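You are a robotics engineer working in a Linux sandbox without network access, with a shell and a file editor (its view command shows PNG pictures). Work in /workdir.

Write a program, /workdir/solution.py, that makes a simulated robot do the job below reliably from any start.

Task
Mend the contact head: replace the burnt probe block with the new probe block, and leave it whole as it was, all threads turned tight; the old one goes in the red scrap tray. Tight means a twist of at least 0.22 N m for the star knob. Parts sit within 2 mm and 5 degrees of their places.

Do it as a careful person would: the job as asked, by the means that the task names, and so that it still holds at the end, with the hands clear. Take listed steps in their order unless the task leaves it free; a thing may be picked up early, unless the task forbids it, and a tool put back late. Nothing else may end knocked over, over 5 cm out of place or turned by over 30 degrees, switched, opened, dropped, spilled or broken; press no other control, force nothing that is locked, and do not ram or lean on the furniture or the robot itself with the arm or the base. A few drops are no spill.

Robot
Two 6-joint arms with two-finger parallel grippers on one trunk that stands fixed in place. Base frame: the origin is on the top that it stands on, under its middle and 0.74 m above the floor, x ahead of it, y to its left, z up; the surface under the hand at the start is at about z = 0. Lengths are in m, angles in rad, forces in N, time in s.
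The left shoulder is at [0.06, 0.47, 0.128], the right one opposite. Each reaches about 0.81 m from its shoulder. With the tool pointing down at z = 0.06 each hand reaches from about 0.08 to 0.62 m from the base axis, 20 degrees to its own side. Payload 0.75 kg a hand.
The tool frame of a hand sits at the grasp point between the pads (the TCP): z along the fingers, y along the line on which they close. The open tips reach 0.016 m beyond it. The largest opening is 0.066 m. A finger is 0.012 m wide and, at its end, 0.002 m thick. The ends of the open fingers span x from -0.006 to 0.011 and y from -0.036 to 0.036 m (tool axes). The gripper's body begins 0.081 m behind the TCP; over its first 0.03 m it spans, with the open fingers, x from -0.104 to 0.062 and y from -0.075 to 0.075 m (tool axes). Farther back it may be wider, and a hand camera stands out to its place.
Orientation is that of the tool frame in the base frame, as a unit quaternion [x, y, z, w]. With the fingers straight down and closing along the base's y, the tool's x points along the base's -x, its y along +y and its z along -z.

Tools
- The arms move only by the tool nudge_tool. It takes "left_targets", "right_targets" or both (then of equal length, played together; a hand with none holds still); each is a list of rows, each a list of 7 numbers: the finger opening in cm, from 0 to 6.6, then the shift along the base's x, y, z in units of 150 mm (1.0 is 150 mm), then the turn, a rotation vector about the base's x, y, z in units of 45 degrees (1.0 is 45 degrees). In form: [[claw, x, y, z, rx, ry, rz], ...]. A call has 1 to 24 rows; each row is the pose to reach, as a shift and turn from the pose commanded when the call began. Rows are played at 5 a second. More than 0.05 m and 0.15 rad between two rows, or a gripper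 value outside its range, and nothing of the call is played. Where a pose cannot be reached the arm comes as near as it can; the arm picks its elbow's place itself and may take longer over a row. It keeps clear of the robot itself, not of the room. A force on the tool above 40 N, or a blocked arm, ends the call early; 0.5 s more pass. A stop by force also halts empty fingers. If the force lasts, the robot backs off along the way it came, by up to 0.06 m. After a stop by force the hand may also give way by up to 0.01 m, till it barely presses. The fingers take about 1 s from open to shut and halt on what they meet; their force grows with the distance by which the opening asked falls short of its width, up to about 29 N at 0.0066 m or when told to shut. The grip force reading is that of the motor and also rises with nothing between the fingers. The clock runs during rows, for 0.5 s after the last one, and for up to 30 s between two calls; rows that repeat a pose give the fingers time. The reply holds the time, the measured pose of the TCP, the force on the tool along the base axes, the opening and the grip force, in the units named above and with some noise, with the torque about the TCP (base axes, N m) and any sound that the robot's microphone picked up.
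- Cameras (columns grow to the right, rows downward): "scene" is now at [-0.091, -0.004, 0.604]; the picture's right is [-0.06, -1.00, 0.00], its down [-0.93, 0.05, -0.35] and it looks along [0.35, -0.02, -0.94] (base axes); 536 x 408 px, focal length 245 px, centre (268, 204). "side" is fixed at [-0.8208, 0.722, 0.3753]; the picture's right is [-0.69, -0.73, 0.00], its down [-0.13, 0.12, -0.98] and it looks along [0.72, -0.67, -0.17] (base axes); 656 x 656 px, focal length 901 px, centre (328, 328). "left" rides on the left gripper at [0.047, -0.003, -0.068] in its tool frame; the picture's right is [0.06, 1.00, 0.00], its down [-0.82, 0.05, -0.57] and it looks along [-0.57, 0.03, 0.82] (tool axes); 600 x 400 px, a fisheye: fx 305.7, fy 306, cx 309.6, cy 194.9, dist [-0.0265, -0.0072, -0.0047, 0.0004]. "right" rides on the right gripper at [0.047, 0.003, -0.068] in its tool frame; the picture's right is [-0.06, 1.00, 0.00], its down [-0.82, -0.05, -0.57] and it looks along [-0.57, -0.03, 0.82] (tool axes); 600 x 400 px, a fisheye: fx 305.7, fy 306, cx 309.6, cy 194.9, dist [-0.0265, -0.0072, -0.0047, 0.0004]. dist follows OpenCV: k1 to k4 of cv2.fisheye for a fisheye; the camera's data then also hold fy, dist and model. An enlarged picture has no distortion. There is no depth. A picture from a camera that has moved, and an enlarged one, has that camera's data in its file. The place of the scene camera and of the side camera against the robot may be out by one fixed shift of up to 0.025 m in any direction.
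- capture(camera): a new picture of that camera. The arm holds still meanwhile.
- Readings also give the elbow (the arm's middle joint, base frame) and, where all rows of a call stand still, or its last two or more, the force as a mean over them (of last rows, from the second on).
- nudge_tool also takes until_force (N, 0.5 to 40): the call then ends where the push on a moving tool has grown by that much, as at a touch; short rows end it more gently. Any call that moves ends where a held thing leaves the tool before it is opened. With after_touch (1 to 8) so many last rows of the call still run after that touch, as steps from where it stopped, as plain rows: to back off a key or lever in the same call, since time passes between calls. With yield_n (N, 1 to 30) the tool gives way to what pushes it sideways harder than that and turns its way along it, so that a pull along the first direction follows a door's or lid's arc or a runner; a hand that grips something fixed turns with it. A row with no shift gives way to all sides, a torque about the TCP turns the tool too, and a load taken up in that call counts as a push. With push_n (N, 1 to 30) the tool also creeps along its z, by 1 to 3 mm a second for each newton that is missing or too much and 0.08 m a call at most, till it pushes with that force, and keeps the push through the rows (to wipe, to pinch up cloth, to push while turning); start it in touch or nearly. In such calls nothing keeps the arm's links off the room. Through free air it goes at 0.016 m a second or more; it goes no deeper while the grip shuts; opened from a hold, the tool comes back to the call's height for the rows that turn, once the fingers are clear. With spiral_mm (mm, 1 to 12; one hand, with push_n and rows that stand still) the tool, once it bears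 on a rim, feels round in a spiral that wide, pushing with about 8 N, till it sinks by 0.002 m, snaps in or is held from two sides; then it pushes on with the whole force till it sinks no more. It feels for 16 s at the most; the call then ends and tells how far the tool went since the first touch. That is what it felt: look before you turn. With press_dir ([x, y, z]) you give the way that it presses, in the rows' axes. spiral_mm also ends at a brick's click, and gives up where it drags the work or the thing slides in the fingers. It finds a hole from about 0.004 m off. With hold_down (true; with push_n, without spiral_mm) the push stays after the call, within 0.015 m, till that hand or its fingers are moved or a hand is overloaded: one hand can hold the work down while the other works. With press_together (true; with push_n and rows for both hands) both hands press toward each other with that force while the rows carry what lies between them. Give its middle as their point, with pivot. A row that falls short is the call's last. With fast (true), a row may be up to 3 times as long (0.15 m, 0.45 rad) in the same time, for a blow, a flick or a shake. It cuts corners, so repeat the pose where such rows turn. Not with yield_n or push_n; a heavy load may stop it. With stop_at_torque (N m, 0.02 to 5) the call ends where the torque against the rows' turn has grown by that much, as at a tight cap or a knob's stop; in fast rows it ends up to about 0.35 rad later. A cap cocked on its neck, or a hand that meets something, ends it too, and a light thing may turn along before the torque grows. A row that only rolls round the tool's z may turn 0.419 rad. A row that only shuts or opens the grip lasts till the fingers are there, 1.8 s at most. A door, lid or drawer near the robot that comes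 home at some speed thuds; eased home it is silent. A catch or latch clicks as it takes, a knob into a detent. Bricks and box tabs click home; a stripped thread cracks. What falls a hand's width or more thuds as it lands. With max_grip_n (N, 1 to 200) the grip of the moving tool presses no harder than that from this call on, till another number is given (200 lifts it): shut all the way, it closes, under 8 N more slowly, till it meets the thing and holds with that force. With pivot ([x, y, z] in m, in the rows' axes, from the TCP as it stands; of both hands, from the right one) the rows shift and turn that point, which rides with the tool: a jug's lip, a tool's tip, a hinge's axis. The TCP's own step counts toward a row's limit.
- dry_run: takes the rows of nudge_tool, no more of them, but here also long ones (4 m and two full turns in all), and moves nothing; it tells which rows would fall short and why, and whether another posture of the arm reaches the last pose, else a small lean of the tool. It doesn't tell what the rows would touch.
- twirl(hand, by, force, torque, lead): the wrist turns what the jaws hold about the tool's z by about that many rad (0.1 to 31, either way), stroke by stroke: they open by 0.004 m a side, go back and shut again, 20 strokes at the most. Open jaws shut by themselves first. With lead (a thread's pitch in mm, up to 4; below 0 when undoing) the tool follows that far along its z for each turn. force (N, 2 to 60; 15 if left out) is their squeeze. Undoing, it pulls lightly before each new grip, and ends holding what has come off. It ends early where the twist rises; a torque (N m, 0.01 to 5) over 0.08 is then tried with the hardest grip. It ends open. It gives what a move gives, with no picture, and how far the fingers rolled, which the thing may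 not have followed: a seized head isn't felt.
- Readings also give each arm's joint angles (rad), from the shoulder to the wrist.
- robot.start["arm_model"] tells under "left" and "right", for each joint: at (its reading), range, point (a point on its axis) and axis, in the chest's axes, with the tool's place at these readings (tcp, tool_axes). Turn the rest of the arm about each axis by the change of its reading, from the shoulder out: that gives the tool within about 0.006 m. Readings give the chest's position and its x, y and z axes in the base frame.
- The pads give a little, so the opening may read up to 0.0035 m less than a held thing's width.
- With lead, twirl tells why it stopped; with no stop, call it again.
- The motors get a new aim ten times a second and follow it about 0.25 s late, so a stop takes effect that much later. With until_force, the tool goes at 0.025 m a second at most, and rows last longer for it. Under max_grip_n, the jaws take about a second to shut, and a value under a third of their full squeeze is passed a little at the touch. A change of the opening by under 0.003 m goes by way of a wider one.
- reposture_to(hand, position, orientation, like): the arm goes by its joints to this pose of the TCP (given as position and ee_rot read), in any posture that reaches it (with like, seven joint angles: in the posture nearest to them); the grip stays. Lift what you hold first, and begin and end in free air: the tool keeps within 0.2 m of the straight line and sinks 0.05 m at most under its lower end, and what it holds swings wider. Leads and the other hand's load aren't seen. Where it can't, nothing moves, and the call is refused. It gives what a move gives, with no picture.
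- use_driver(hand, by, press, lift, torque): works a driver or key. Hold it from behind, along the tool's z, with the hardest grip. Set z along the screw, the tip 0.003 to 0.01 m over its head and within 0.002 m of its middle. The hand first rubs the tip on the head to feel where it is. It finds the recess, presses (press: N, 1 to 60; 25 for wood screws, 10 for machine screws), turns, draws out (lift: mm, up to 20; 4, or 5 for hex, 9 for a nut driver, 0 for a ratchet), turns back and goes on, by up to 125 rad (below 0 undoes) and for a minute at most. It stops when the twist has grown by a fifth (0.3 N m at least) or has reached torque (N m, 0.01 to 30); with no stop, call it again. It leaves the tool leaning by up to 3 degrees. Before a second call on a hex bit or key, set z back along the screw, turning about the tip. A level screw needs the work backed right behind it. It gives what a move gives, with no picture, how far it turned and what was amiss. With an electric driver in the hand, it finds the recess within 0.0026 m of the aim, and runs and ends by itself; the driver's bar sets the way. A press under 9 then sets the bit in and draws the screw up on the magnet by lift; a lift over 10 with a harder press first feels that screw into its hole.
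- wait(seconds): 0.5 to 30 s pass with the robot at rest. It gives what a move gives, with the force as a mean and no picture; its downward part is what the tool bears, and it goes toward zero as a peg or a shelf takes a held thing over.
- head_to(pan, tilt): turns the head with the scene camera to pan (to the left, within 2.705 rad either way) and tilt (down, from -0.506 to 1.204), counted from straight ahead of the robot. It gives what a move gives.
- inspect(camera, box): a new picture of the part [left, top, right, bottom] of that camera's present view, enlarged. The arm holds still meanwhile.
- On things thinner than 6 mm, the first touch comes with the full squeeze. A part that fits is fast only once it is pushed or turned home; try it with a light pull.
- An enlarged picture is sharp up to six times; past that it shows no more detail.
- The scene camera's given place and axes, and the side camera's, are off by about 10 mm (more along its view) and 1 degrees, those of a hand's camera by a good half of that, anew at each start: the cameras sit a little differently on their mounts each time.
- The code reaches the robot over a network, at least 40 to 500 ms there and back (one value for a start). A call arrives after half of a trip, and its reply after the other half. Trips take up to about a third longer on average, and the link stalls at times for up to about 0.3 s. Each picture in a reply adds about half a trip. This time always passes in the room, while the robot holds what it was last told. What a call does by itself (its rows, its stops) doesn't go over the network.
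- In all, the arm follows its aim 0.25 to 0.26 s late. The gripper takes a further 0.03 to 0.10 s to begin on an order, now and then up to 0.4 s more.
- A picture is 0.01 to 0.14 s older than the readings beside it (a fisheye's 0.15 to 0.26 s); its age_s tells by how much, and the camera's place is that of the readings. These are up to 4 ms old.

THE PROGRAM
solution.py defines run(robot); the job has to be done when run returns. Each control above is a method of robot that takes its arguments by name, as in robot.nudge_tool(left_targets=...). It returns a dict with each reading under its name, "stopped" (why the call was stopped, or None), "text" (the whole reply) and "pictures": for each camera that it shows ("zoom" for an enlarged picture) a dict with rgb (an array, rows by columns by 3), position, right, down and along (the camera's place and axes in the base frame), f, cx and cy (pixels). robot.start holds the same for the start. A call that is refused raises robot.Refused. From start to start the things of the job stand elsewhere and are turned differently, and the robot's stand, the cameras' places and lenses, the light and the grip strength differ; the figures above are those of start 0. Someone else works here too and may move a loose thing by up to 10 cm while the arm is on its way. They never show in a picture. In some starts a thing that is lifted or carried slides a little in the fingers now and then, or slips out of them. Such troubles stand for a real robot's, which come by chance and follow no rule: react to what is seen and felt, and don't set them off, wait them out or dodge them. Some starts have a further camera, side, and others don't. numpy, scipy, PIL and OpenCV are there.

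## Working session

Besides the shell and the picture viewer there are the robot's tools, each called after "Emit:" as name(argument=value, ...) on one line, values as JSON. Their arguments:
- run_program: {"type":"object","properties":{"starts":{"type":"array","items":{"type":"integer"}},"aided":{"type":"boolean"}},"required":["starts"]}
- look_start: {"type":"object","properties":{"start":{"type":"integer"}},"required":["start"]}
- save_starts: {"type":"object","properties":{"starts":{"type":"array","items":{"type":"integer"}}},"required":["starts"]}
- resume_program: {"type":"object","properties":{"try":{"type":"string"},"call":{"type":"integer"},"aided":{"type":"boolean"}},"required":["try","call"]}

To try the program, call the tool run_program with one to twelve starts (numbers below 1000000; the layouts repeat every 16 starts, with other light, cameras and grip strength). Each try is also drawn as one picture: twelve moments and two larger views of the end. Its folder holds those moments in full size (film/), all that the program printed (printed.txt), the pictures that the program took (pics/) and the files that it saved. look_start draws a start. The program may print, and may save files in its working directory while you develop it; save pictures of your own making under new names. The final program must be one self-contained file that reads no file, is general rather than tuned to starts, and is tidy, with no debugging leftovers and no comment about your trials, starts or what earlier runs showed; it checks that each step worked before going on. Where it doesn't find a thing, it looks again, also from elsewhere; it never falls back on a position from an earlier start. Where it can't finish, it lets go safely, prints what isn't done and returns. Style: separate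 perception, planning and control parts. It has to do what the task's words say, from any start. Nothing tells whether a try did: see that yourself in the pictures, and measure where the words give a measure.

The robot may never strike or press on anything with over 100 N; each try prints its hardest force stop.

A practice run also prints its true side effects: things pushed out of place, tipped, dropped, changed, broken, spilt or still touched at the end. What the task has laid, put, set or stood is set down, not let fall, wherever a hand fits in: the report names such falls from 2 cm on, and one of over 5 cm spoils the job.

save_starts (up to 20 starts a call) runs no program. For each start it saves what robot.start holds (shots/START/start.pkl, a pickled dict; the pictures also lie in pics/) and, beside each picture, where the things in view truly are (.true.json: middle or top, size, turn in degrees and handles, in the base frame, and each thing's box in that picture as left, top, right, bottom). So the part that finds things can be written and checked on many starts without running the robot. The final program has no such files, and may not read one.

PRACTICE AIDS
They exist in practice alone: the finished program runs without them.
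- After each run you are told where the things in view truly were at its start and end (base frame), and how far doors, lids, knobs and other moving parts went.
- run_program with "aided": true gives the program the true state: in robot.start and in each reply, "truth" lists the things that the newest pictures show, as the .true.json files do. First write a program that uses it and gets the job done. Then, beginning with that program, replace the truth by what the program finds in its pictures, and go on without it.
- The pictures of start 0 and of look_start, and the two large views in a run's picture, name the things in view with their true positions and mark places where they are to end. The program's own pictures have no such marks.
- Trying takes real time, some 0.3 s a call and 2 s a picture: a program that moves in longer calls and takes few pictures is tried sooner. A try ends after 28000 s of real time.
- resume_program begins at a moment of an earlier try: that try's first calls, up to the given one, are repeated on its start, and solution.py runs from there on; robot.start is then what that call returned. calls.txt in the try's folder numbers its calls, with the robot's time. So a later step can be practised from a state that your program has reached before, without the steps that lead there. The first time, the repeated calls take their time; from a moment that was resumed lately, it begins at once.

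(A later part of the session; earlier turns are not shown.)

```bash
cd /workdir && cat src/a_geometry.py src/b_body.py src/c_shapes.py
```

```text
"""Mend the contact head: exchange its burnt probe block for the new one.

The parts are found by fitting their known shapes to camera pictures. Every grasp and
every insertion is steered by what the hand's own camera sees of the fingers, the held
part and the goal, because the arm's readings are only good to some millimetres.

Sections: geometry, shapes, perception, control, planning. Metres and radians throughout.
"""
from itertools import islice

import cv2
import numpy as np
from scipy.spatial import ConvexHull
from scipy.spatial.transform import Rotation

MM = 0.001
DEG = np.pi / 180


# ======================================================================================
# Geometry
# ======================================================================================

def pose(position=(0, 0, 0), rotation=None):
    """A rigid transform as a 4 x 4 matrix."""
    result = np.eye(4)
    result[:3, 3] = position
    if rotation is not None:
        result[:3, :3] = rotation
    return result


def turn(vector):
    return Rotation.from_rotvec(np.asarray(vector, float)).as_matrix()


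def turn_vector(rotation):
    return Rotation.from_matrix(rotation[:3, :3]).as_rotvec()


def upright(position, yaw=0.0):
    return pose(position, turn([0, 0, yaw]))


def inverse(transform):
    back = transform[:3, :3].T
    return pose(-back @ transform[:3, 3], back)


def apply(transform, points):
    return np.asarray(points, float) @ transform[:3, :3].T + transform[:3, 3]


def stepped(transform, step):
    """The transform shifted and turned by a 6-vector in its own axes."""
    return transform @ pose(step[:3], turn(step[3:]))


def step_between(first, second):
    """The 6-vector, in the axes of `first`, that leads to `second`."""
    change = inverse(first) @ second
    return np.r_[change[:3, 3], turn_vector(change)]


def yaw_of(transform):
    return np.arctan2(transform[1, 0] - transform[0, 1], transform[0, 0] + transform[1, 1])


def tilt_of(transform):
    return np.arccos(np.clip(transform[2, 2], -1, 1))


def wrapped(angle, period=2 * np.pi):
    return (angle + period / 2) % period - period / 2


def norm(vector):
    return float(np.linalg.norm(vector))



def turned_about(transform, point, vector):
    """The transform turned about one of its own points, by a vector in its own axes."""
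    return transform @ pose(point, turn(vector)) @ pose(-np.asarray(point))


def step_change(frame):
    """The matrix that takes a small step to the same step in the axes of `frame`."""
    back = frame[:3, :3].T
    return np.block([[back, back @ np.cross(frame[:3, 3], np.eye(3))], [np.zeros((3, 3)), back]])


def raised(transform, height):
    return pose((0, 0, height)) @ transform


def angle_between(first, second):
    return norm(step_between(first, second)[3:])


def heading(tool):
    """The yaw of a tool that points more or less down."""
    return yaw_of(tool @ np.diag([-1.0, 1, -1, 1]))


def tool_down(position, yaw=0.0):
    """The tool with its fingers straight down; at yaw 0 they close along y."""
    return pose(position, turn([0, 0, yaw]) @ np.diag([-1.0, 1, -1]))

# ======================================================================================
# Shapes
# ======================================================================================

COLOURS = {
    'bench': (95, 135, 135), 'metal': (195, 193, 193), 'black': (42, 42, 42),
    'red': (150, 40, 38), 'burnt': (75, 52, 36), 'cream': (210, 195, 155),
    'gold': (140, 110, 45), 'green': (70, 190, 155), 'grey': (120, 120, 122),
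    'yellow': (205, 170, 80), 'paper': (235, 230, 215), 'sheen': (75, 110, 110),
    'hidden': (42, 42, 42),
}
STUFFS = list(COLOURS)
BENCH, HIDDEN = STUFFS.index('bench'), STUFFS.index('hidden')


class Solid:
    """A convex piece of a body, or a convex hollow cut out of it."""

    def __init__(self, corners, stuff, hollow=False, tracked=True):
        self.corners = np.asarray(corners, float)
        self.stuff, self.hollow, self.tracked = STUFFS.index(stuff), hollow, tracked
        hull = ConvexHull(self.corners)
        _, first, face = np.unique(hull.equations.round(6) + 0.0, axis=0,
                                   return_index=True, return_inverse=True)
        self.planes = hull.equations[first]
        face = face.ravel()
        edges = {}
        for index, (corner_ids, neighbours) in enumerate(zip(hull.simplices, hull.neighbors)):
            for k, other in enumerate(neighbours):
                if hull.equations[index, :3] @ hull.equations[other, :3] < 0.9999:
                    edges[tuple(sorted(np.delete(corner_ids, k)))] = (face[index], face[other])
        self.edges = sorted(edges.items())

    def samples(self, spacing):
        """Rows of point, direction and the normals of both faces along all edges."""
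        rows = []
        for (a, b), (left, right) in self.edges:
            span = self.corners[b] - self.corners[a]
            count = max(1, round(norm(span) / spacing))
            for k in range(count):
                rows.append(np.r_[self.corners[a] + span * (k + 0.5) / count, span / norm(span),
                                  self.planes[left, :3], self.planes[right, :3]])
        return rows


class Body:
    """A rigid thing made of solids, with points along its edges for fitting.

    `stuff` is its main colour, `period` the turn about z after which it looks the same,
    and `looks` lists the bodies that it may appear as.
    """

    def __init__(self, name, stuff, solids, spacing=1.5 * MM):
        self.name, self.stuff = name, STUFFS.index(stuff)
        self.period, self.looks = 2 * np.pi, [self]
        self.solids = [s for s in solids if not s.hollow]
        self.hollows = [s for s in solids if s.hollow]
        self.corners = np.vstack([s.corners for s in self.solids])
        self.middle = (self.corners.min(0) + self.corners.max(0)) / 2
        self.radius = np.linalg.norm(self.corners - self.middle, axis=1).max()
        self.stuffs = np.array([s.stuff for s in self.solids])
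        self.planes = np.vstack([s.planes for s in self.solids]).astype(np.float32)
        self.starts = np.cumsum([0] + [len(s.planes) for s in self.solids[:-1]])
        rows = np.array([row for s in solids if s.tracked for row in s.samples(spacing)])
        self.points, self.directions, self.left, self.right = np.split(rows.reshape(-1, 12), 4, 1)

    @staticmethod
    def _spans(solids, eye, rays):
        """For each ray and solid, where the ray enters and leaves."""
        planes = np.vstack([s.planes for s in solids]).astype(np.float32)
        starts = np.cumsum([0] + [len(s.planes) for s in solids[:-1]])
        slope = planes[:, :3] @ rays.T.astype(np.float32)
        slope[slope == 0] = 1e-12
        reach = -(planes[:, :3] @ eye + planes[:, 3]).astype(np.float32)[:, None] / slope
        enter = np.maximum.reduceat(np.where(slope < 0, reach, -np.inf), starts)
        leave = np.minimum.reduceat(np.where(slope > 0, reach, np.inf), starts)
        return enter, leave

    def cast(self, eye, rays):
        """Depth and stuff of what the rays hit first; a miss has infinite depth."""
        enter, leave = self._spans(self.solids, eye, rays)
        if self.hollows:
            for start, end in zip(*self._spans(self.hollows, eye, rays)):
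                enter = np.where((enter > start) & (enter < end), end, enter)
        depth = np.where((enter < leave) & (enter > 0), enter, np.inf)
        return depth.min(0), self.stuffs[depth.argmin(0)]

    def gap(self, points):
        """About how far the nearest of the points is from the body; negative inside it."""
        heights = self.planes[:, :3] @ np.asarray(points).T + self.planes[:, 3:]
        return float(np.maximum.reduceat(heights, self.starts).min())


def prism(outline, bottom, top, stuff, **options):
    """An outline, raised from bottom to top; all in millimetres."""
    return Solid([(x * MM, y * MM, z * MM) for z in (bottom, top) for x, y in outline],
                 stuff, **options)


def oblong(x0, x1, y0, y1, bevel=0.0):
    if not bevel:
        return [(x0, y0), (x1, y0), (x1, y1), (x0, y1)]
    return [(x0 + bevel, y0), (x1 - bevel, y0), (x1, y0 + bevel), (x1, y1 - bevel),
            (x1 - bevel, y1), (x0 + bevel, y1), (x0, y1 - bevel), (x0, y0 + bevel)]


def disc(x, y, radius, sides=16):
    angles = np.arange(sides) * 2 * np.pi / sides
    return list(zip(x + radius * np.cos(angles), y + radius * np.sin(angles)))



class Part(Body):
    """A loose part. Its origin lies in its underside and the fingers close along its x.

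    `seat` is its place in the head's frame and `entry` how far above that it first meets
    the head. `pinches` lists the ways to hold it, the usual one first: the direction in
    which the fingers close, the point between the pads and the width. All in millimetres.
    """

    def __init__(self, name, stuff, solids, seat, entry, pinches, spacing=1.2 * MM):
        super().__init__(name, stuff, solids, spacing)
        self.seat, self.entry = pose(np.array(seat) * MM), entry * MM
        self.hull = self.corners[ConvexHull(self.corners).vertices]
        self.surface = np.vstack([self.hull, self.points[::8]])
        self.pinches = [(np.array(axis, float), np.array(point) * MM, width * MM)
                        for axis, point, width in pinches]
        self.usual_grasp = tool_down(self.pinches[0][1], 90 * DEG) @ pose(-PAD)


CONTACTS = [(x, y) for x in (-7, 9) for y in (-5, 7, 19)]
PITCH, THREAD_LENGTH = 1.25 * MM, 7.5 * MM
PAD = np.array([4, 0, 9]) * MM


def make_head():
    """The origin lies on the bench under the stud, and y points to the probe block."""
    sensor = [(x, y, z) for y in (37.6, 66.8) for x, z in oblong(-46.85, -35.7, 22.3, 29.7, 0.85)]
    pocket = [(-21, 21), (21, 21), (21, 83), (-13, 83), (-21, 75)]
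    solids = [prism(disc(x, 52 + y, 3.37), 34.3, 34.35, 'yellow') for x, y in CONTACTS]
    solids += [prism(disc(x, y, 5.86), 12.1, 14.64, 'black')
               for x in (-39, 39) for y in (-58.1, 106)]
    solids += [prism(oblong(-51.78, 51.78, -70.8, 118.66, 7.9), 12, 12.28, 'metal'),
               prism(oblong(-31, 31, -46, 93.8, 4), 12.28, 42.1, 'metal'),
               prism(pocket, 34.33, 43, 'metal', hollow=True, tracked=False),
               prism(oblong(-15, 15, -39, -19), 42, 48, 'metal', tracked=False),
               Solid(np.array(sensor) * MM, 'green')]
    solids += [prism(outline, bottom, top, 'hidden', tracked=False) for outline, bottom, top in (
        (disc(0, 0, 4.3, 8), 42, 74), (disc(0, -29, 3.8, 8), 48, 57),
        (oblong(-48, -31, 40, 65), 12, 22), (oblong(-45, -37, 28, 37), 21, 30),
        (oblong(30, 48, 31, 76), 13, 35), (oblong(44, 84, 42, 62), 0, 31))]
    return Body('contact head', 'metal', solids)


def make_block(name, stuff, pins):
    def outline(y0):
        return [(-19.4, y0), (19.4, y0), (20, y0 + 0.6), (20, 29.4), (19.4, 30),
                (-12.1, 30), (-20, 22.1), (-20, y0 + 0.6)]
    solids = [prism(outline(-29.8), 0, 13.8, stuff), prism(outline(-15.9), 13.8, 24.9, stuff)]
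    solids += [prism(disc(x, y, radius, 8), bottom, top, pins) for x, y in CONTACTS
               for radius, bottom, top in ((2.4, 24.9, 28.6), (1.9, 28.6, 33.2))]
    pinches = [((1, 0, 0), (0, 1, 20), 40), ((0, 1, 0), (0, 0, 9.5), 60)]
    return Part(name, stuff, solids, (0, 52, 34), 8, pinches)


def make_bar():
    solids = [prism(disc(0, y, 4.2), 11.98, 12.02, 'black') for y in (0, -29)]
    solids += [prism(oblong(-13, 13, -40, 34, 3), 0, 12, 'red')]
    pinches = [((1, 0, 0), (0, -4, 9), 26), ((0, 0, 1), (0, -12, 6), 12)]
    return Part('clamp bar', 'red', solids, (0, 0, 48), 26, pinches)


def make_knob():
    """The glossy sides mirror the bench when it is near, so the knob has a second look."""
    angles = np.arange(37) * 2 * np.pi / 36
    radii = 16.37 - 1.65 * np.cos(6 * angles)
    rim = np.c_[radii * np.cos(angles), radii * np.sin(angles)]

    def star(bottom):
        return [prism([(0, 0), rim[k], rim[k + 1]], bottom, 24.7, 'black') for k in range(36)]
    hub = prism(disc(0, 0, 9), 0, 9.75, 'hidden', tracked=False)
    pinches = [((np.cos(a), np.sin(a), 0), (0, 0, 17), 31) for a in (0, 60 * DEG, 120 * DEG)]
    knob = Part('star knob', 'black', star(9.75) + [hub], (0, 0, 60), 14, pinches, 1.5 * MM)
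    knob.period = 60 * DEG
    knob.looks.append(Body('star knob', 'black', star(24.5)))
    return knob


def make_tray():
    solids = [prism(oblong(-65, 65, -75, 75, 4), 0, 35, 'red'),
              prism(oblong(-61, 61, -71, 71, 3), 4, 36, 'red', hollow=True, tracked=False)]
    tray = Body('scrap tray', 'red', solids, 3 * MM)
    tray.period = np.pi
    return tray


def make_leaflet():
    """A board that leans back toward its x; the origin is the middle of its lower edge."""
    board = [(x + depth, y, z) for x, z in ((0, 0), (135, 265)) for y in (-210, 210)
             for depth in (0, 2)]
    prop = [(x, y, z) for x, z in ((2, 0), (193, 0), (120, 230)) for y in (-140, 140)]
    return Body('leaflet', 'paper', [Solid(np.array(board) * MM, 'paper'),
                                     Solid(np.array(prop) * MM, 'hidden', tracked=False)], 8 * MM)


def make_stand(shoulders):
    """The robot's own fixed parts on the bench: the camera's mast and the arms' feet."""
    pole = [(x + lean, y, z) for lean, z in ((0, 100), (-150, 500)) for x, y in disc(0, 0, 24, 8)]
    solids = [Solid(np.array(pole) * MM, 'hidden', tracked=False)]
    columns = [(0, 0, 53, 78), (0, 0, 36, 115)]
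    columns += [(x / MM, y / MM, *size) for x, y, _ in shoulders for size in ((98, 14), (70, 80))]
    solids += [prism(disc(x, y, radius, 12), 0, top, 'hidden', tracked=False)
               for x, y, radius, top in columns]
    return Body('robot', 'hidden', solids)


def make_finger(side):
    """A finger in the tool's frame, its pad in the plane y = 0."""
    tip = [(x, side * y, 16) for x in (-1.0, 8.9) for y in (-0.2, 1.4)]
    waist = [(x, side * y, -14) for x in (-11.7, 14.7) for y in (2.85, 15.3)]
    root = [(x, side * y, -60) for x in (-28, 27) for y in (5, 40)]
    return Body('finger', 'black', [Solid(np.array(tip + waist) * MM, 'black'),
                                    Solid(np.array(waist + root) * MM, 'hidden', tracked=False)],
                0.8 * MM)


HEAD, BAR, KNOB = make_head(), make_bar(), make_knob()
TRAY, LEAFLET = make_tray(), make_leaflet()
BURNT = make_block('burnt probe block', 'burnt', 'hidden')
NEW = make_block('new probe block', 'cream', 'gold')
FINGERS = {side: make_finger(side) for side in (-1, 1)}


def alone(body):
    return [(body, np.eye(4))]


def fingers_at(opening):
    return [(body, pose((0, side * opening / 2, 0))) for side, body in FINGERS.items()]


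def gripper_points(opening):
    """Points on the fingers, the gripper's body and its camera, in the tool's frame."""
    slices = ((16, -1, 9, 2), (6, -5, 11, 7), (-4, -8, 13, 11), (-14, -12, 15, 16),
              (-35, -18, 20, 20), (-60, -20, 20, 22))
    points = [(x, side * (opening / MM / 2 + y), z) for z, x0, x1, outer in slices
              for x in (x0, x1) for y in (0, outer) for side in (-1, 1)]
    points += [(x, y, z) for x in np.linspace(-30, 30, 3) for y in np.linspace(-75, 75, 7)
               for z in (-81, -111, -160)]
    points += [(x, y, z) for x in (-104, -80, -55, 62) for y in (-35, 0, 35) for z in (-81, -130)]
    points += [(x, y, -62) for x in (35, 62) for y in (-20, 20)]
    return np.array(points) * MM
```

```bash
cd /workdir && cat src/d_fit.py src/e_search.py src/f_track.py
```

```text
# ======================================================================================
# Perception: fitting shapes to a picture
# ======================================================================================

class Picture:
    """A picture without distortion. `pose` is where the readings put its camera."""

    def __init__(self, data):
        self.rgb = np.asarray(data['rgb'])
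        self.smooth = cv2.GaussianBlur(self.rgb.astype(np.float32), (0, 0), 0.7)
        self.focal = float(data['f'])
        self.centre = np.array([data['cx'], data['cy']], float) - 0.5
        axes = np.array([data['right'], data['down'], data['along']], float).T
        self.pose = pose(data['position'], Rotation.from_matrix(axes).as_matrix())

    def project(self, points):
        points = np.asarray(points, float)
        return self.focal * points[..., :2] / np.maximum(points[..., 2:], 1e-3) + self.centre

    def rays(self, pixels):
        flat = (np.asarray(pixels, float) - self.centre) / self.focal
        return np.concatenate([flat, np.ones_like(flat[..., :1])], axis=-1)

    def holds(self, pixels, margin=2):
        size = np.array(self.rgb.shape[1::-1])
        return np.all((pixels >= margin) & (pixels <= size - 1 - margin), axis=-1)

    def colours(self, pixels):
        """The colours at a two-dimensional array of pixels."""
        return cv2.remap(self.smooth, pixels.astype(np.float32), None, cv2.INTER_LINEAR,
                         borderMode=cv2.BORDER_REPLICATE)


def cast_into(scene, rays):
    """Depth and stuff along camera rays; `scene` lists (body, pose in the camera's frame)."""
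    depth, stuff = np.full(len(rays), np.inf), np.full(len(rays), BENCH)
    for body, placed in scene:
        back = inverse(placed)
        body_depth, body_stuff = body.cast(back[:3, 3], rays @ back[:3, :3].T)
        nearer = body_depth < depth
        depth[nearer], stuff[nearer] = body_depth[nearer], body_stuff[nearer]
    return depth, stuff


def tones(colours):
    """Brightness and two hues on a log scale: their steps don't depend on the light."""
    red, green, blue = np.moveaxis(np.log(np.asarray(colours, np.float32) + 12), -1, 0)
    return np.stack([0.2 * (red + green + blue), 1.3 * (red - green),
                     0.75 * (red + green) - 1.5 * blue], axis=-1)


STUFF_TONES = tones(list(COLOURS.values()))


class Outline:
    """The visible points of some bodies at which one stuff borders on another.

    `members` lists (body, pose in the group's frame), `placed` is the group's pose in
    the camera's frame and `others` lists what else is in view.
    """

    def __init__(self, picture, members, placed, others=()):
        self.picture = picture
        eye = inverse(placed)[:3, 3]
        points, directions = [], []
        for body, inner in members:
            sight = body.points - apply(inverse(inner), eye)
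            keep = ((sight * body.left).sum(1) > 0) != ((sight * body.right).sum(1) > 0)
            points.append(apply(inner, body.points[keep]))
            directions.append(body.directions[keep] @ inner[:3, :3].T)
        points, directions = np.vstack(points), np.vstack(directions)
        seen = apply(placed, points)
        pixels = picture.project(seen)
        along = picture.project(apply(placed, points + 0.1 * MM * directions)) - pixels
        length = np.linalg.norm(along, axis=1)
        keep = picture.holds(pixels) & (seen[:, 2] > 0.02)
        keep &= length > 0.025 * MM * picture.focal / np.maximum(seen[:, 2], 0.02)
        points, seen, pixels = points[keep], seen[keep], pixels[keep]
        normals = along[keep] @ [[0, 1], [-1, 0]] / length[keep, None]

        scene = [(body, placed @ inner) for body, inner in members] + list(others)
        sides = np.vstack([pixels + k * normals for k in (-2, 2, 0)])
        depth, stuff = (a.reshape(3, -1) for a in cast_into(scene, picture.rays(sides)))
        contrast = STUFF_TONES[stuff[1]] - STUFF_TONES[stuff[0]]
        strength = np.linalg.norm(contrast, axis=1)
        keep = (depth[2] > seen[:, 2] - 0.8 * MM) & (strength > 0.3) & (stuff != HIDDEN).all(0)
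        self.points, self.normals = points[keep], normals[keep]
        self.stuffs = stuff[:2, keep].T
        self.contrast, self.strength = contrast[keep] / strength[keep, None], strength[keep]

    def pixels(self, placed):
        return self.picture.project(apply(placed, self.points))

    def slopes(self, placed):
        """How far each point moves across its edge, in pixels, for a step of the pose."""
        seen = apply(placed, self.points)
        flat = (self.normals * seen[:, :2]).sum(1) / seen[:, 2]
        across = np.c_[self.normals, -flat] * (self.picture.focal / seen[:, 2:])
        across = across @ placed[:3, :3]
        return np.c_[across, np.cross(self.points, across)]

    def profiles(self, placed, reach):
        """Across each point, within `reach` pixels: the colours, and how like its edge they are."""
        offsets = np.arange(-reach - 3, reach + 4)
        line = self.pixels(placed)[:, None] + offsets[None, :, None] * self.normals[:, None]
        along = (self.normals @ [[0, 1], [-1, 0]])[:, None]
        colours = sum(self.picture.colours(line + k * along) for k in (-1, 0, 1)) / 3
        tone = tones(colours)
        change = (tone[:, 4:] + tone[:, 3:-1] - tone[:, 1:-3] - tone[:, :-4]) / 2
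        size = (change * self.contrast[:, None]).sum(2)
        agreement = np.clip(size / (np.linalg.norm(change, axis=2) + 1e-6), 0, 1)
        likeness = np.maximum(size, 0) * agreement / np.minimum(self.strength, 0.8)[:, None]
        return colours, likeness[:, 1:-1] * self.picture.holds(line[:, 3:-3], 0)

    def find(self, placed, reach):
        """The offset in pixels from each point to its edge in the picture, and a weight."""
        colours, likeness = self.profiles(placed, reach)
        rows = np.arange(len(likeness))
        nearness = 1 - 0.5 * (np.arange(-reach, reach + 1) / (reach + 1)) ** 2
        best = (likeness * nearness).argmax(1)
        window = colours[rows[:, None], best[:, None] + np.arange(7)]
        jump = window[:, 5:].mean(1) - window[:, :2].mean(1)
        rise = np.maximum((np.diff(window, axis=1) * jump[:, None]).sum(2), 0) ** 2 + 1e-9
        offset = best - reach + (rise * (np.arange(6) - 2.5)).sum(1) / rise.sum(1)
        return offset, np.clip((likeness[rows, best] - 0.08) / 0.3, 0, 1)


class Fit:
    """A fitted pose in the camera's frame, with the share and count of points that agree."""

    def __init__(self, placed, share=0.0, count=0, information=None):
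        self.placed, self.share, self.count = placed, share, count
        self.information = np.zeros((6, 6)) if information is None else information

    @property
    def merit(self):
        return self.share ** 3 * self.count

    def good(self, share=0.55, count=25):
        return self.share >= share and self.count >= count


def spread(*deviations):
    """The covariance of a step from its six deviations, in millimetres and degrees."""
    return np.diag((np.array(deviations, float) * np.repeat([MM, DEG], 3)) ** 2)


def fit_shape(picture, members, guess, doubt, others=(), reaches=(12, 8, 5, 3, 3), start=None):
    """Moves a group of bodies onto the picture's edges.

    `doubt` is the covariance of a step from `guess`; the fit begins at `start`.
    """
    placed = guess if start is None else start
    prior = np.linalg.inv(doubt)
    for reach in reaches:
        outline = Outline(picture, members, placed, others)
        if len(outline.points) < 12:
            return Fit(placed)
        offset, trust = outline.find(placed, reach)
        slopes, pull = outline.slopes(placed), step_between(placed, guess)
        step = np.zeros(6)
        for width in reach * np.geomspace(1.5, 0.4, 6):
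            weight = trust * np.maximum(1 - ((offset - slopes @ step) / width) ** 2, 0) ** 2
            weight = weight / (0.7 * reach) ** 2
            information = slopes.T @ (slopes * weight[:, None])
            step = np.linalg.solve(information + prior, slopes.T @ (weight * offset) + prior @ pull)
        placed = stepped(placed, step)
    agree = (np.abs(offset - slopes @ step) < 1.5) & (trust > 0.2)
    return Fit(placed, agree.mean(), int(agree.sum()), information)

def search_shape(picture, members, guesses, shifts, blur, others=(), keep=3):
    """The best of all guesses, each moved by all shifts (vectors in the camera's frame).

    Edges count up to about `blur` (metres) from where they belong. Gives (score, pose)
    pairs, at most one for each guess and neighbourhood, the best first.
    """
    distance = max(np.mean([guess[2, 3] for guess in guesses]), 0.05)
    reach = max(blur * picture.focal / distance, 1.5)
    tone = cv2.GaussianBlur(tones(picture.smooth), (0, 0), reach / 2)
    size = np.array(tone.shape[1::-1])
    found = []
    for guess in guesses:
        outline = Outline(picture, members, guess, others)
        if len(outline.points) < 12:
            continue
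        some = slice(None, None, max(1, len(outline.points) // 110))
        pixels = picture.project(apply(guess, outline.points[some])[None] + shifts[:, None])
        sides = [np.clip(pixels + k * reach * outline.normals[some], 0, size - 1).round().astype(int)
                 for k in (-1, 1)]
        change = tone[sides[1][..., 1], sides[1][..., 0]] - tone[sides[0][..., 1], sides[0][..., 0]]
        amount = np.maximum((change * outline.contrast[some]).sum(2), 0)
        agreement = amount / (np.linalg.norm(change, axis=2) + 1e-6)
        likeness = np.minimum(amount / outline.strength[some], 1) * agreement ** 2
        scores = (likeness * picture.holds(pixels, 0)).mean(1)
        for _ in range(keep):
            best = scores.argmax()
            found.append((scores[best], pose(shifts[best]) @ guess))
            scores[np.linalg.norm(shifts - shifts[best], axis=1) < 3 * blur] = 0
    return sorted(found, key=lambda pair: -pair[0])[:keep]


def grid(axes, reaches, step):
    """Points on a lattice along the given axes (columns), out to `reaches` along each."""
    counts = [int(reach / step + 1e-9) for reach in reaches]
    steps = np.meshgrid(*(np.arange(-count, count + 1) * step for count in counts))
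    return np.stack([s.ravel() for s in steps], axis=1) @ axes[:3, :len(reaches)].T



def best_fit(picture, members, starts, doubt, others=(), guess=None):
    """The best of the fits from several starts, held to `guess` or else to each start."""
    fits = [fit_shape(picture, members, start if guess is None else guess, doubt, others,
                      start=start) for start in starts]
    return max(fits, key=lambda fit: fit.merit, default=Fit(np.eye(4)))


def locate(picture, thing, guess, doubt, others=()):
    """Fits a thing near `guess`; where that fails, searches as far as `doubt` allows."""
    fits = [fit_shape(picture, alone(look), guess, doubt, others) for look in thing.looks]
    if not max(fits, key=lambda fit: fit.merit).good(0.75):
        variances, axes = np.linalg.eigh(doubt[:3, :3])
        reaches = np.clip(3 * np.sqrt(variances[1:]), 6 * MM, 60 * MM)
        blur = max(reaches.max() / 14, 1.5 * MM)
        shifts = grid(guess[:3, :3] @ axes[:, 1:], reaches, blur)
        variances, axes = np.linalg.eigh(doubt[3:, 3:])
        count = int(min(2.5 * np.sqrt(variances[2]), 30 * DEG) / (5 * DEG))
        guesses = [turned_about(guess, thing.middle, axes[:, 2] * k * 5 * DEG)
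                   for k in range(-count, count + 1)]
        for look in thing.looks:
            found = search_shape(picture, alone(look), guesses, shifts, blur, others)
            fits.append(best_fit(picture, alone(look), [start for _, start in found], doubt,
                                 others, guess))
    return max(fits, key=lambda fit: fit.merit)


# ======================================================================================
# Perception: what is where
# ======================================================================================

def nearest_alike(thing, place, wanted):
    """Of the poses in which the thing looks the same as at `place`, the nearest to `wanted`."""
    yaw = yaw_of(inverse(place) @ wanted)
    return place @ upright((0, 0, 0), yaw - wrapped(yaw, thing.period))


class World:
    """Where the things are believed to be, in the base frame. A held part is not listed."""

    def __init__(self, shoulders):
        self.stand = make_stand(shoulders)
        self.poses = {self.stand: np.eye(4)}

    def seat(self, part):
        return self.poses[HEAD] @ part.seat

    def seen_from(self, camera, *left_out):
        return [(body, inverse(camera) @ place) for body, place in self.poses.items()
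                if body not in left_out]

    def gap(self, points, *left_out):
        """How far the nearest of the points is from the things, the bench not counted."""
        return min(body.gap(apply(inverse(place), points)) for body, place in self.poses.items()
                   if body not in left_out)

    def is_seated(self, part, lift=0.0, within=1.5 * MM, angle=3.5 * DEG):
        if part not in self.poses:
            return False
        place = nearest_alike(part, self.poses[part], self.seat(part))
        miss = step_between(raised(self.seat(part), lift), place)
        return norm(miss[:3]) < within and norm(miss[3:5 if part is KNOB else 6]) < angle

    def is_in_tray(self, part):
        corners = apply(inverse(self.poses[TRAY]) @ self.poses[part], part.hull)
        return bool(np.all(np.abs(corners[:, :2]) < TRAY.corners[:, :2].max(0))
                    and corners[:, 2].min() < 12 * MM)


class Tracker:
    """What the pictures of one hand tell: where its tool truly is and how it holds its load.

    The true pose differs from the reading by `offset` and by the turn `skew` about the
    TCP. Both change slowly with the arm's posture, so their `doubt` grows as it moves.
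    """

    def __init__(self, world):
        self.world = world
        self.read, self.opening, self.read_when_seen = None, 0.0, None
        self.offset, self.skew = np.zeros(3), np.eye(3)
        self.doubt = spread(9, 9, 7, 3, 3, 3)
        self.mount = None
        self.load, self.hold = None, None

    @property
    def tool(self):
        return pose(self.read[:3, 3] + self.offset, self.skew @ self.read[:3, :3])

    @property
    def camera(self):
        return self.tool @ self.mount

    def reading_for(self, tool):
        return pose(tool[:3, 3] - self.offset, self.skew.T @ tool[:3, :3])

    def others(self, thing):
        """All that may be in the picture besides `thing`, in the camera's frame."""
        in_hand = fingers_at(self.opening)
        if self.load not in (None, thing):
            in_hand.append((self.load, self.hold))
        return (self.world.seen_from(self.camera, thing)
                + [(body, inverse(self.mount) @ place) for body, place in in_hand])

    def calibrate(self, picture):
        """Finds how the camera sits on the hand, from the open fingers."""
        guess, fingers = inverse(picture.pose) @ self.read, fingers_at(self.opening)
        guesses = [guess @ pose((0, 0, z * MM)) for z in (-8, -4, 0, 4, 8)]
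        found = search_shape(picture, fingers, guesses, grid(guess, (15 * MM,) * 2, 1.5 * MM), 1.5 * MM)
        fit = best_fit(picture, fingers, [start for _, start in found],
                       spread(7, 7, 7, 0.6, 0.6, 0.6), guess=guess)
        if fit.good(0.6, 100):
            self.mount = inverse(fit.placed)
        return fit.good(0.6, 100)

    def present_doubt(self):
        if self.read_when_seen is None:
            return self.doubt
        moved = step_between(self.read_when_seen, self.read)
        way, angle = norm(moved[:3]), norm(moved[3:])
        shift, tilt = min(0.4 + 30 * way + 2 * angle, 9), min(0.2 + 8 * way + 1.2 * angle, 3)
        return self.doubt + spread(shift, shift, shift, tilt, tilt, tilt)

    def sight(self, picture, thing, own_doubt=np.zeros((6, 6))):
        """Fits a thing near its believed place and corrects that place and the tool's pose.

        What the picture shows to be amiss is shared out between them by their doubts.
        """
        place, doubt = self.world.poses[thing], self.present_doubt()
        link = -step_change(inverse(pose(self.tool[:3, 3])) @ place)
        guess, both = inverse(self.camera) @ place, link @ doubt @ link.T + own_doubt
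        fit = locate(picture, thing, guess, both, self.others(thing))
        if not fit.good():
            return False
        gain = doubt @ link.T @ np.linalg.inv(both)
        for _ in range(3 if thing is HEAD else 1):
            step = gain @ step_between(inverse(self.camera) @ place, fit.placed)
            self.offset, self.skew = self.offset + step[:3], turn(step[3:]) @ self.skew
        left = np.linalg.inv(np.linalg.inv(both) + fit.information)
        self.doubt, self.read_when_seen = doubt + gain @ (left - both) @ gain.T, self.read
        if thing is not HEAD:
            self.world.poses[thing] = self.camera @ fit.placed
        return True

    def sight_load(self, picture):
        """Fits the held part, which may have slid or swivelled between the pads."""
        link = step_change(pose(-PAD) @ self.hold)
        doubt = link @ spread(4, 0.8, 3, 1.5, 8, 2) @ link.T
        fit = locate(picture, self.load, inverse(self.mount) @ self.hold, doubt,
                     self.others(self.load))
        if fit.good():
            self.hold = self.mount @ fit.placed
        return fit.good()
```

```bash
cd /workdir && cat src/g_survey.py src/h_arm.py src/i_plan.py
```

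```text
BENCH_CELL = 3 * MM
BENCH_CELLS = np.stack(np.meshgrid(np.arange(-0.07, 0.52, BENCH_CELL),
                                   np.arange(-0.48, 0.48, BENCH_CELL), [0.015]), -1)[:, :, 0]


def bench_tones(picture, camera, points):
    """The tones at a two-dimensional array of points, as if the light were the usual one.

    Also gives which of the points are in the picture.
    """
    seen = apply(inverse(camera), points)
    pixels = picture.project(seen)
    inside = picture.holds(pixels) & (seen[..., 2] > 0.02)
    tone = tones(picture.colours(np.clip(pixels, -10, 5000)))
    teal = inside & (tone[..., 1] < -0.2)
    if teal.sum() > 30:
        tone = tone + STUFF_TONES[BENCH] - np.median(tone[teal], axis=0)
    return tone, inside


def likely_spots(picture, camera, thing, world, count=3):
    """Places on the bench with a patch of the thing's colour and size, the likeliest first."""
    tone, inside = bench_tones(picture, camera, BENCH_CELLS)
    like = np.exp(-0.5 * (((tone - STUFF_TONES[thing.stuff]) / [0.3, 0.16, 0.16]) ** 2).sum(2))
    like = np.float32(like * inside)
    size = 0.8 * np.sqrt(np.prod(np.ptp(thing.corners[:, :2], axis=0))) / BENCH_CELL
    score = cv2.GaussianBlur(like, (0, 0), 0.35 * size) - 1.2 * cv2.GaussianBlur(like, (0, 0), size)
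    peaks = (score >= cv2.dilate(score, np.ones((int(size) | 1,) * 2))) & (score > 0.05)
    spots = BENCH_CELLS[peaks][np.argsort(-score[peaks])][:30]
    covers = [(body, place) for body, place in world.seen_from(camera, thing)
              if body in (LEAFLET, world.stand) or (body is TRAY and thing.stuff == TRAY.stuff)]
    if len(spots):
        spots = spots[np.isinf(cast_into(covers, apply(inverse(camera), spots))[0])]
    return spots[:count]


def resting(thing, middle, yaw, side=np.eye(3)):
    """The thing lying on the bench, rolled by `side`, with its middle over a point."""
    place = pose(rotation=turn([0, 0, yaw]) @ side)
    place[:2, 3] = np.asarray(middle)[:2] - apply(place, thing.middle)[:2]
    place[2, 3] = 0.0 if side[2, 2] > 0.99 else -apply(place, thing.corners)[:, 2].min()
    return place


def recognise(picture, camera, members, places, reach, blur, doubt, others):
    """Searches round the given poses in the base frame, and gives the best fit."""
    back = inverse(camera)
    found = search_shape(picture, members, [back @ place for place in places],
                         grid(back, (reach, reach), blur), blur, others, keep=4)
    starts = [start for _, start in found]
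    thing = members[0][0]
    if starts and thing.period > np.pi and thing is not LEAFLET:
        starts.append(turned_about(starts[0], thing.middle, (0, 0, np.pi)))
    return best_fit(picture, members, starts, doubt, others)


def find_head(picture, spot):
    """The assembled head near a spot, by a camera whose own pose is only roughly known."""
    members = alone(HEAD) + [(part, part.seat) for part in (BURNT, BAR, KNOB)]
    places = [resting(HEAD, spot, yaw * DEG) for yaw in range(0, 360, 10)]
    return recognise(picture, picture.pose, members, places, 40 * MM, 5 * MM,
                     spread(20, 20, 20, 1, 1, 10), ())


def find_leaflet(picture, camera):
    places = [upright((0.36, 0, 0), yaw * DEG) for yaw in range(-36, 37, 6)]
    return recognise(picture, camera, alone(LEAFLET), places, 0.3, 12 * MM,
                     spread(20, 20, 3, 0.5, 0.5, 6), ())


def find_lying(picture, camera, thing, spot, others):
    """A loose thing that lies near a spot."""
    step = 15 * DEG
    places = [resting(thing, spot, yaw) for yaw in np.arange(0, thing.period - step / 2, step)]
    fits = [recognise(picture, camera, alone(look), places, 0.35 * thing.radius + 6 * MM,
                      0.06 * thing.radius, spread(10, 10, 3, 1, 1, 15), others)
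            for look in thing.looks]
    return max(fits, key=lambda fit: fit.merit)


def bench_is_bare(picture, tracker, spot, radius):
    """Whether the hand's picture shows nothing but the bench round a spot."""
    points = (np.r_[spot[:2], 0.01] + grid(np.eye(3), (radius, radius), 4 * MM))[None]
    tone, inside = bench_tones(picture, tracker.camera, points)
    rays = apply(inverse(tracker.camera), points[0])
    open_view = inside[0] & np.isinf(cast_into(tracker.others(None), rays)[0])
    strange = (tone[0, :, 1] > STUFF_TONES[BENCH, 1] + 0.35) & (tone[0, :, 0] > 2.6)
    return (strange & open_view).sum() < 25


def levelled(place):
    """The pose of a thing that stands upright on the bench, made exact; any other as it is."""
    if abs(place[2, 3]) < 5 * MM and tilt_of(place) < 5 * DEG:
        return upright((*place[:2, 3], 0), yaw_of(place))
    return place


# ======================================================================================
# Control
# ======================================================================================

ROWS_A_CALL, SHIFT_UNIT, TURN_UNIT = 24, 0.15, 45 * DEG
FULLY_OPEN = 66 * MM
HAND_VIEW, FINGER_VIEW = [155, 0, 465, 310], [150, 40, 470, 360]


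class Trouble(Exception):
    """A step didn't work out; looking again and trying anew may mend it."""


class Link:
    """The robot with its newest readings."""

    def __init__(self, robot):
        self.robot, self.readings = robot, robot.start

    def call(self, control, **arguments):
        reply = getattr(self.robot, control)(**arguments)
        if 'left_position' in reply:
            self.readings = reply
        return reply

    def shoulder(self, side):
        joints = self.robot.start['arm_model'][side]
        return np.array(joints['point'][0]) + self.robot.start['chest position']

    def picture(self, camera, box=None):
        if box is None:
            return Picture(self.call('capture', camera=camera)['pictures'][camera])
        reply = self.call('inspect', camera=camera, box=[int(round(edge)) for edge in box])
        return Picture(reply['pictures']['zoom'])


class Arm:
    """Moves one hand. Poses are true ones; its tracker turns them into readings."""

    def __init__(self, link, side, world):
        self.link, self.side, self.tracker = link, side, Tracker(world)
        self.shoulder = link.shoulder(side)
        self.opening, self.held_width = FULLY_OPEN, 0.0
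        self.refresh()
        upright_aim = tool_down((0, 0, 0))[:3, :3]
        nearly = norm(turn_vector(upright_aim @ self.tracker.read[:3, :3].T)) < 3 * DEG
        self.aim = upright_aim if nearly else self.tracker.read[:3, :3]

    def reading(self, name):
        return np.array(self.link.readings[f'{self.side}_{name}'], float)

    def refresh(self):
        rotation = Rotation.from_quat(self.reading('ee_rot')).as_matrix()
        self.tracker.read = pose(self.reading('position'), rotation)
        self.tracker.opening = float(self.reading('gripper_width'))

    @property
    def tool(self):
        return self.tracker.tool

    def picture(self, box=HAND_VIEW):
        return self.link.picture(self.side, box)

    def wrist_angle(self, tool):
        """About where the last joint stands with the tool at this pose."""
        out = tool[:2, 3] - self.shoulder[:2]
        return wrapped(np.arctan2(out[1], out[0]) - heading(tool))

    def line(self, start, goal, pace=30 * MM, spin=0.13):
        """Poses along a straight line, rolling the way round that the wrist has room for."""
        swing = wrapped(heading(goal) - heading(start))
        angle = self.wrist_angle(goal) - self.wrist_angle(start)
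        if abs(angle + swing) > np.pi and abs(swing) > 20 * DEG:
            swing -= 2 * np.pi * np.sign(swing)
        shift = goal[:3, 3] - start[:3, 3]
        lean = turn_vector(turn([0, 0, -swing]) @ goal[:3, :3] @ start[:3, :3].T)
        count = int(max(norm(shift) / pace, (abs(swing) + norm(lean)) / spin)) + 1
        return [pose(start[:3, 3] + part * shift,
                     turn([0, 0, part * swing]) @ turn(part * lean) @ start[:3, :3])
                for part in np.arange(1, count + 1) / count]

    def rows(self, origin, poses):
        """Rows for poses as the readings would give them, counted from `origin`.

        The turns are made about the axes of the commanded pose, which the arm trails.
        """
        trail = self.aim @ origin[:3, :3].T
        return [[self.opening * 100, *((each[:3, 3] - origin[:3, 3]) / SHIFT_UNIT).tolist(),
                 *(trail @ turn_vector(each[:3, :3] @ origin[:3, :3].T) / TURN_UNIT).tolist()]
                for each in poses]

    def follow(self, poses, **options):
        """Plays the poses. Gives why the robot stopped early, or None."""
        origin, poses = self.tracker.read, [self.tracker.reading_for(each) for each in poses]
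        while poses:
            some, poses = poses[:ROWS_A_CALL], poses[ROWS_A_CALL:]
            rows = self.rows(origin, some)
            reply = self.link.call('nudge_tool', **{f'{self.side}_targets': rows}, **options)
            self.refresh()
            self.aim, origin = turn(np.array(rows[-1][4:]) * TURN_UNIT) @ self.aim, some[-1]
            if reply['stopped']:
                self.aim = self.tracker.read[:3, :3]
                return reply['stopped']
        return None

    def can_follow(self, poses):
        """Whether the robot can play the poses without meeting itself or a joint's end."""
        some = np.unique(np.linspace(0, len(poses) - 1, ROWS_A_CALL).round().astype(int))
        rows = self.rows(self.tracker.read, [self.tracker.reading_for(poses[k]) for k in some])
        reply = self.link.call('dry_run', **{f'{self.side}_targets': rows})
        return 'fall short' not in reply['text']

    def check_load(self):
        load = self.tracker.load
        if load and self.tracker.opening < self.held_width - 7 * MM:
            self.tracker.load = None
            raise Trouble(f'the {load.name} slipped out of the fingers')

    def go(self, goal, **pace):
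        stopped = self.follow(self.line(self.tool, goal, **pace))
        self.check_load()
        if stopped:
            raise Trouble(f'the {self.side} arm was stopped: {stopped}')

    def settle(self, goal, within=1 * MM, tries=4, **pace):
        """Goes to the goal again and again, as the soft joints come to rest short of it."""
        for _ in range(tries):
            miss = step_between(self.tool, goal)
            if norm(miss[:3]) < within and norm(miss[3:]) < within / (100 * MM):
                break
            self.go(goal, **pace)

    def set_opening(self, opening):
        self.opening = min(opening, FULLY_OPEN)
        self.follow([self.tool])

    def shut_on(self, name, width):
        self.set_opening(0.0)
        self.held_width = self.tracker.opening
        if not -4 * MM < self.held_width - width < 6 * MM:
            self.set_opening(max(width, self.held_width) + 20 * MM)
            raise Trouble(f'the fingers did not shut well on the {name}')

    def push(self):
        """The upward force on the tool, the joints' friction included."""
        return self.reading('ft_force')[2]

    def twist(self):
        """The torque against a clockwise roll, the last joint's friction included."""
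        return -float(self.reading('wrist_torque') @ self.tracker.read[:3, 2])

    def roll(self, angle, **options):
        """Turns the tool about its own z, clockwise as seen from above. Gives a stop, if any."""
        count = int(abs(angle) / 0.3) + 1
        return self.follow([self.tool @ upright((0, 0, 0), angle * (k + 1) / count)
                            for k in range(count)], **options)

    def lift(self, height, pull=14.0):
        """Draws the load straight up, and gives up if it is held fast."""
        start, free = self.tool, self.push()
        for _ in range(int(height / (3 * MM)) + 4):
            risen = self.tool[2, 3] - start[2, 3]
            if risen > height - 2 * MM:
                return
            self.go(raised(start, min(risen + (4 * MM if risen < 3 * MM else 8 * MM), height)))
            if self.push() < min(free, 0.0) - pull and self.tool[2, 3] - start[2, 3] < risen + MM:
                self.settle(start)
                raise Trouble('the part did not come free')

    def lower(self, goal, press, step=2 * MM):
        """Lowers the tool along the vertical through `goal` till it presses or is below it."""
        free = [max(self.push(), 0.0)]
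        for _ in range(int((self.tool[2, 3] - goal[2, 3]) / step) + 14):
            height = self.tool[2, 3] - goal[2, 3]
            self.go(raised(goal, height - step))
            sunk = height - (self.tool[2, 3] - goal[2, 3])
            if sunk > step / 2:
                free.append(self.push())
            elif self.push() > np.median(free) + press:
                return True
            if height < -4 * MM:
                break
        return False


# ======================================================================================
# Planning: grasps, free places and routes
# ======================================================================================

def clearance(world, tool, opening, load=None, hold=None, *left_out):
    """How far the hand and its load are from everything but the bench, and from the bench."""
    points = gripper_points(opening)
    if load is not None:
        points = np.vstack([points, apply(hold, load.surface)])
    points = apply(tool, points)
    return world.gap(points, *left_out), points[:, 2].min()


def tool_lean(tool):
    return np.pi - tilt_of(tool)


def suits_the_seat(part, hold):
    """Whether the part, held like this, can be put in its seat with the head in view."""
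    tool = nearest_alike(part, np.eye(4), part.usual_grasp @ hold) @ inverse(hold)
    return tool_lean(tool) < 17 * DEG and abs(wrapped(heading(tool) - 90 * DEG)) < 32 * DEG


def grasp_options(world, arm, part):
    """Grasps (the tool's pose in the part's frame, width) that touch nothing, the best first."""
    place, options = world.poses[part], []
    for axis, point, width in part.pinches:
        across = place[:3, :3] @ axis
        if abs(across[2]) > np.sin(30 * DEG):
            continue
        down = across * across[2] - [0, 0, 1]
        down /= norm(down)
        for side in (1, -1):
            axes = np.c_[np.cross(side * across, down), side * across, down]
            for lean in np.array([0, 12, -12, 24, -24, 36, -36]) * DEG:
                tool = pose(apply(place, point), axes @ turn([0, lean, 0])) @ pose(-PAD)
                gap, height = clearance(world, tool, min(width + 20 * MM, FULLY_OPEN), None, None, part)
                wrist = abs(arm.wrist_angle(tool))
                if gap < 2 * MM or height < -3 * MM or wrist > 168 * DEG:
                    continue
                tool = raised(tool, max(1.5 * MM - height, 0.0))
                cost = abs(lean) / (20 * DEG) + wrist / np.pi + (width > 50 * MM)
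                if part is not BURNT and not suits_the_seat(part, inverse(tool) @ place):
                    cost += 2
                options.append((cost, inverse(place) @ tool, width))
    return [option[1:] for option in sorted(options, key=lambda option: option[0])]


def parking_options(world, arm, part, hold):
    """Poses in which to stand the held part on the bench, well clear of all else."""
    head, options = world.poses[HEAD], []
    usual = nearest_alike(part, np.eye(4), part.usual_grasp @ hold)
    for spot in head[:3, 3] + grid(np.eye(3), (0.12, 0.24), 0.02):
        out = spot[:2] - arm.shoulder[:2]
        if not 0.22 < norm(out) < 0.45 or spot[0] < 0.04:
            continue
        room = world.gap(spot + grid(np.eye(3), (0.02, 0.02), 0.02) + [0, 0, 0.0122], part)
        if room < 0.03:
            continue
        for yaw in np.arange(-3, 5) * 45 * DEG:
            place = resting(part, spot, yaw)
            now, later = place @ usual @ inverse(hold), place @ part.usual_grasp
            wrists = np.abs([arm.wrist_angle(now), arm.wrist_angle(later)])
            if wrists.max() < 140 * DEG:
                cost = (0.3 * norm(spot - head[:3, 3]) - min(room, 0.06) + 0.01 * wrists.max()
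                        + 0.004 * abs(yaw))
                options.append((cost, place @ usual, now, later))
    for _, place, now, later in sorted(options, key=lambda option: option[0]):
        if min(clearance(world, tool, FULLY_OPEN, None, None, part)[0] for tool in (now, later)) > 0.02:
            yield place


def route_options(world, arm, goal):
    """Lists of stops that lead to `goal` over and round all things, the lowest first."""
    tracker, start = arm.tracker, arm.tool
    lowest = max(start[2, 3], goal[2, 3])
    middle = (start[:3, 3] + goal[:3, 3]) / 2
    detours = [[]] + [[pose(middle + [x, 0, 0], end[:3, :3])]
                      for x in (0.05, -0.05) for end in (goal, start)]
    for height in lowest + np.array([0, 0.015, 0.03, 0.05, 0.08, 0.12, 0.17]):
        for detour in detours if height > lowest + 0.07 else detours[:1]:
            stops = [raised(stop, height - stop[2, 3]) for stop in [start] + detour + [goal]]
            level = [each for a, b in zip(stops, stops[1:]) for each in arm.line(a, b, 15 * MM, 0.2)]
            if all(min(clearance(world, each, arm.opening or tracker.opening, tracker.load,
                                 tracker.hold)) > 14 * MM for each in level):
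                yield stops + [goal] if height > goal[2, 3] + MM else stops
```

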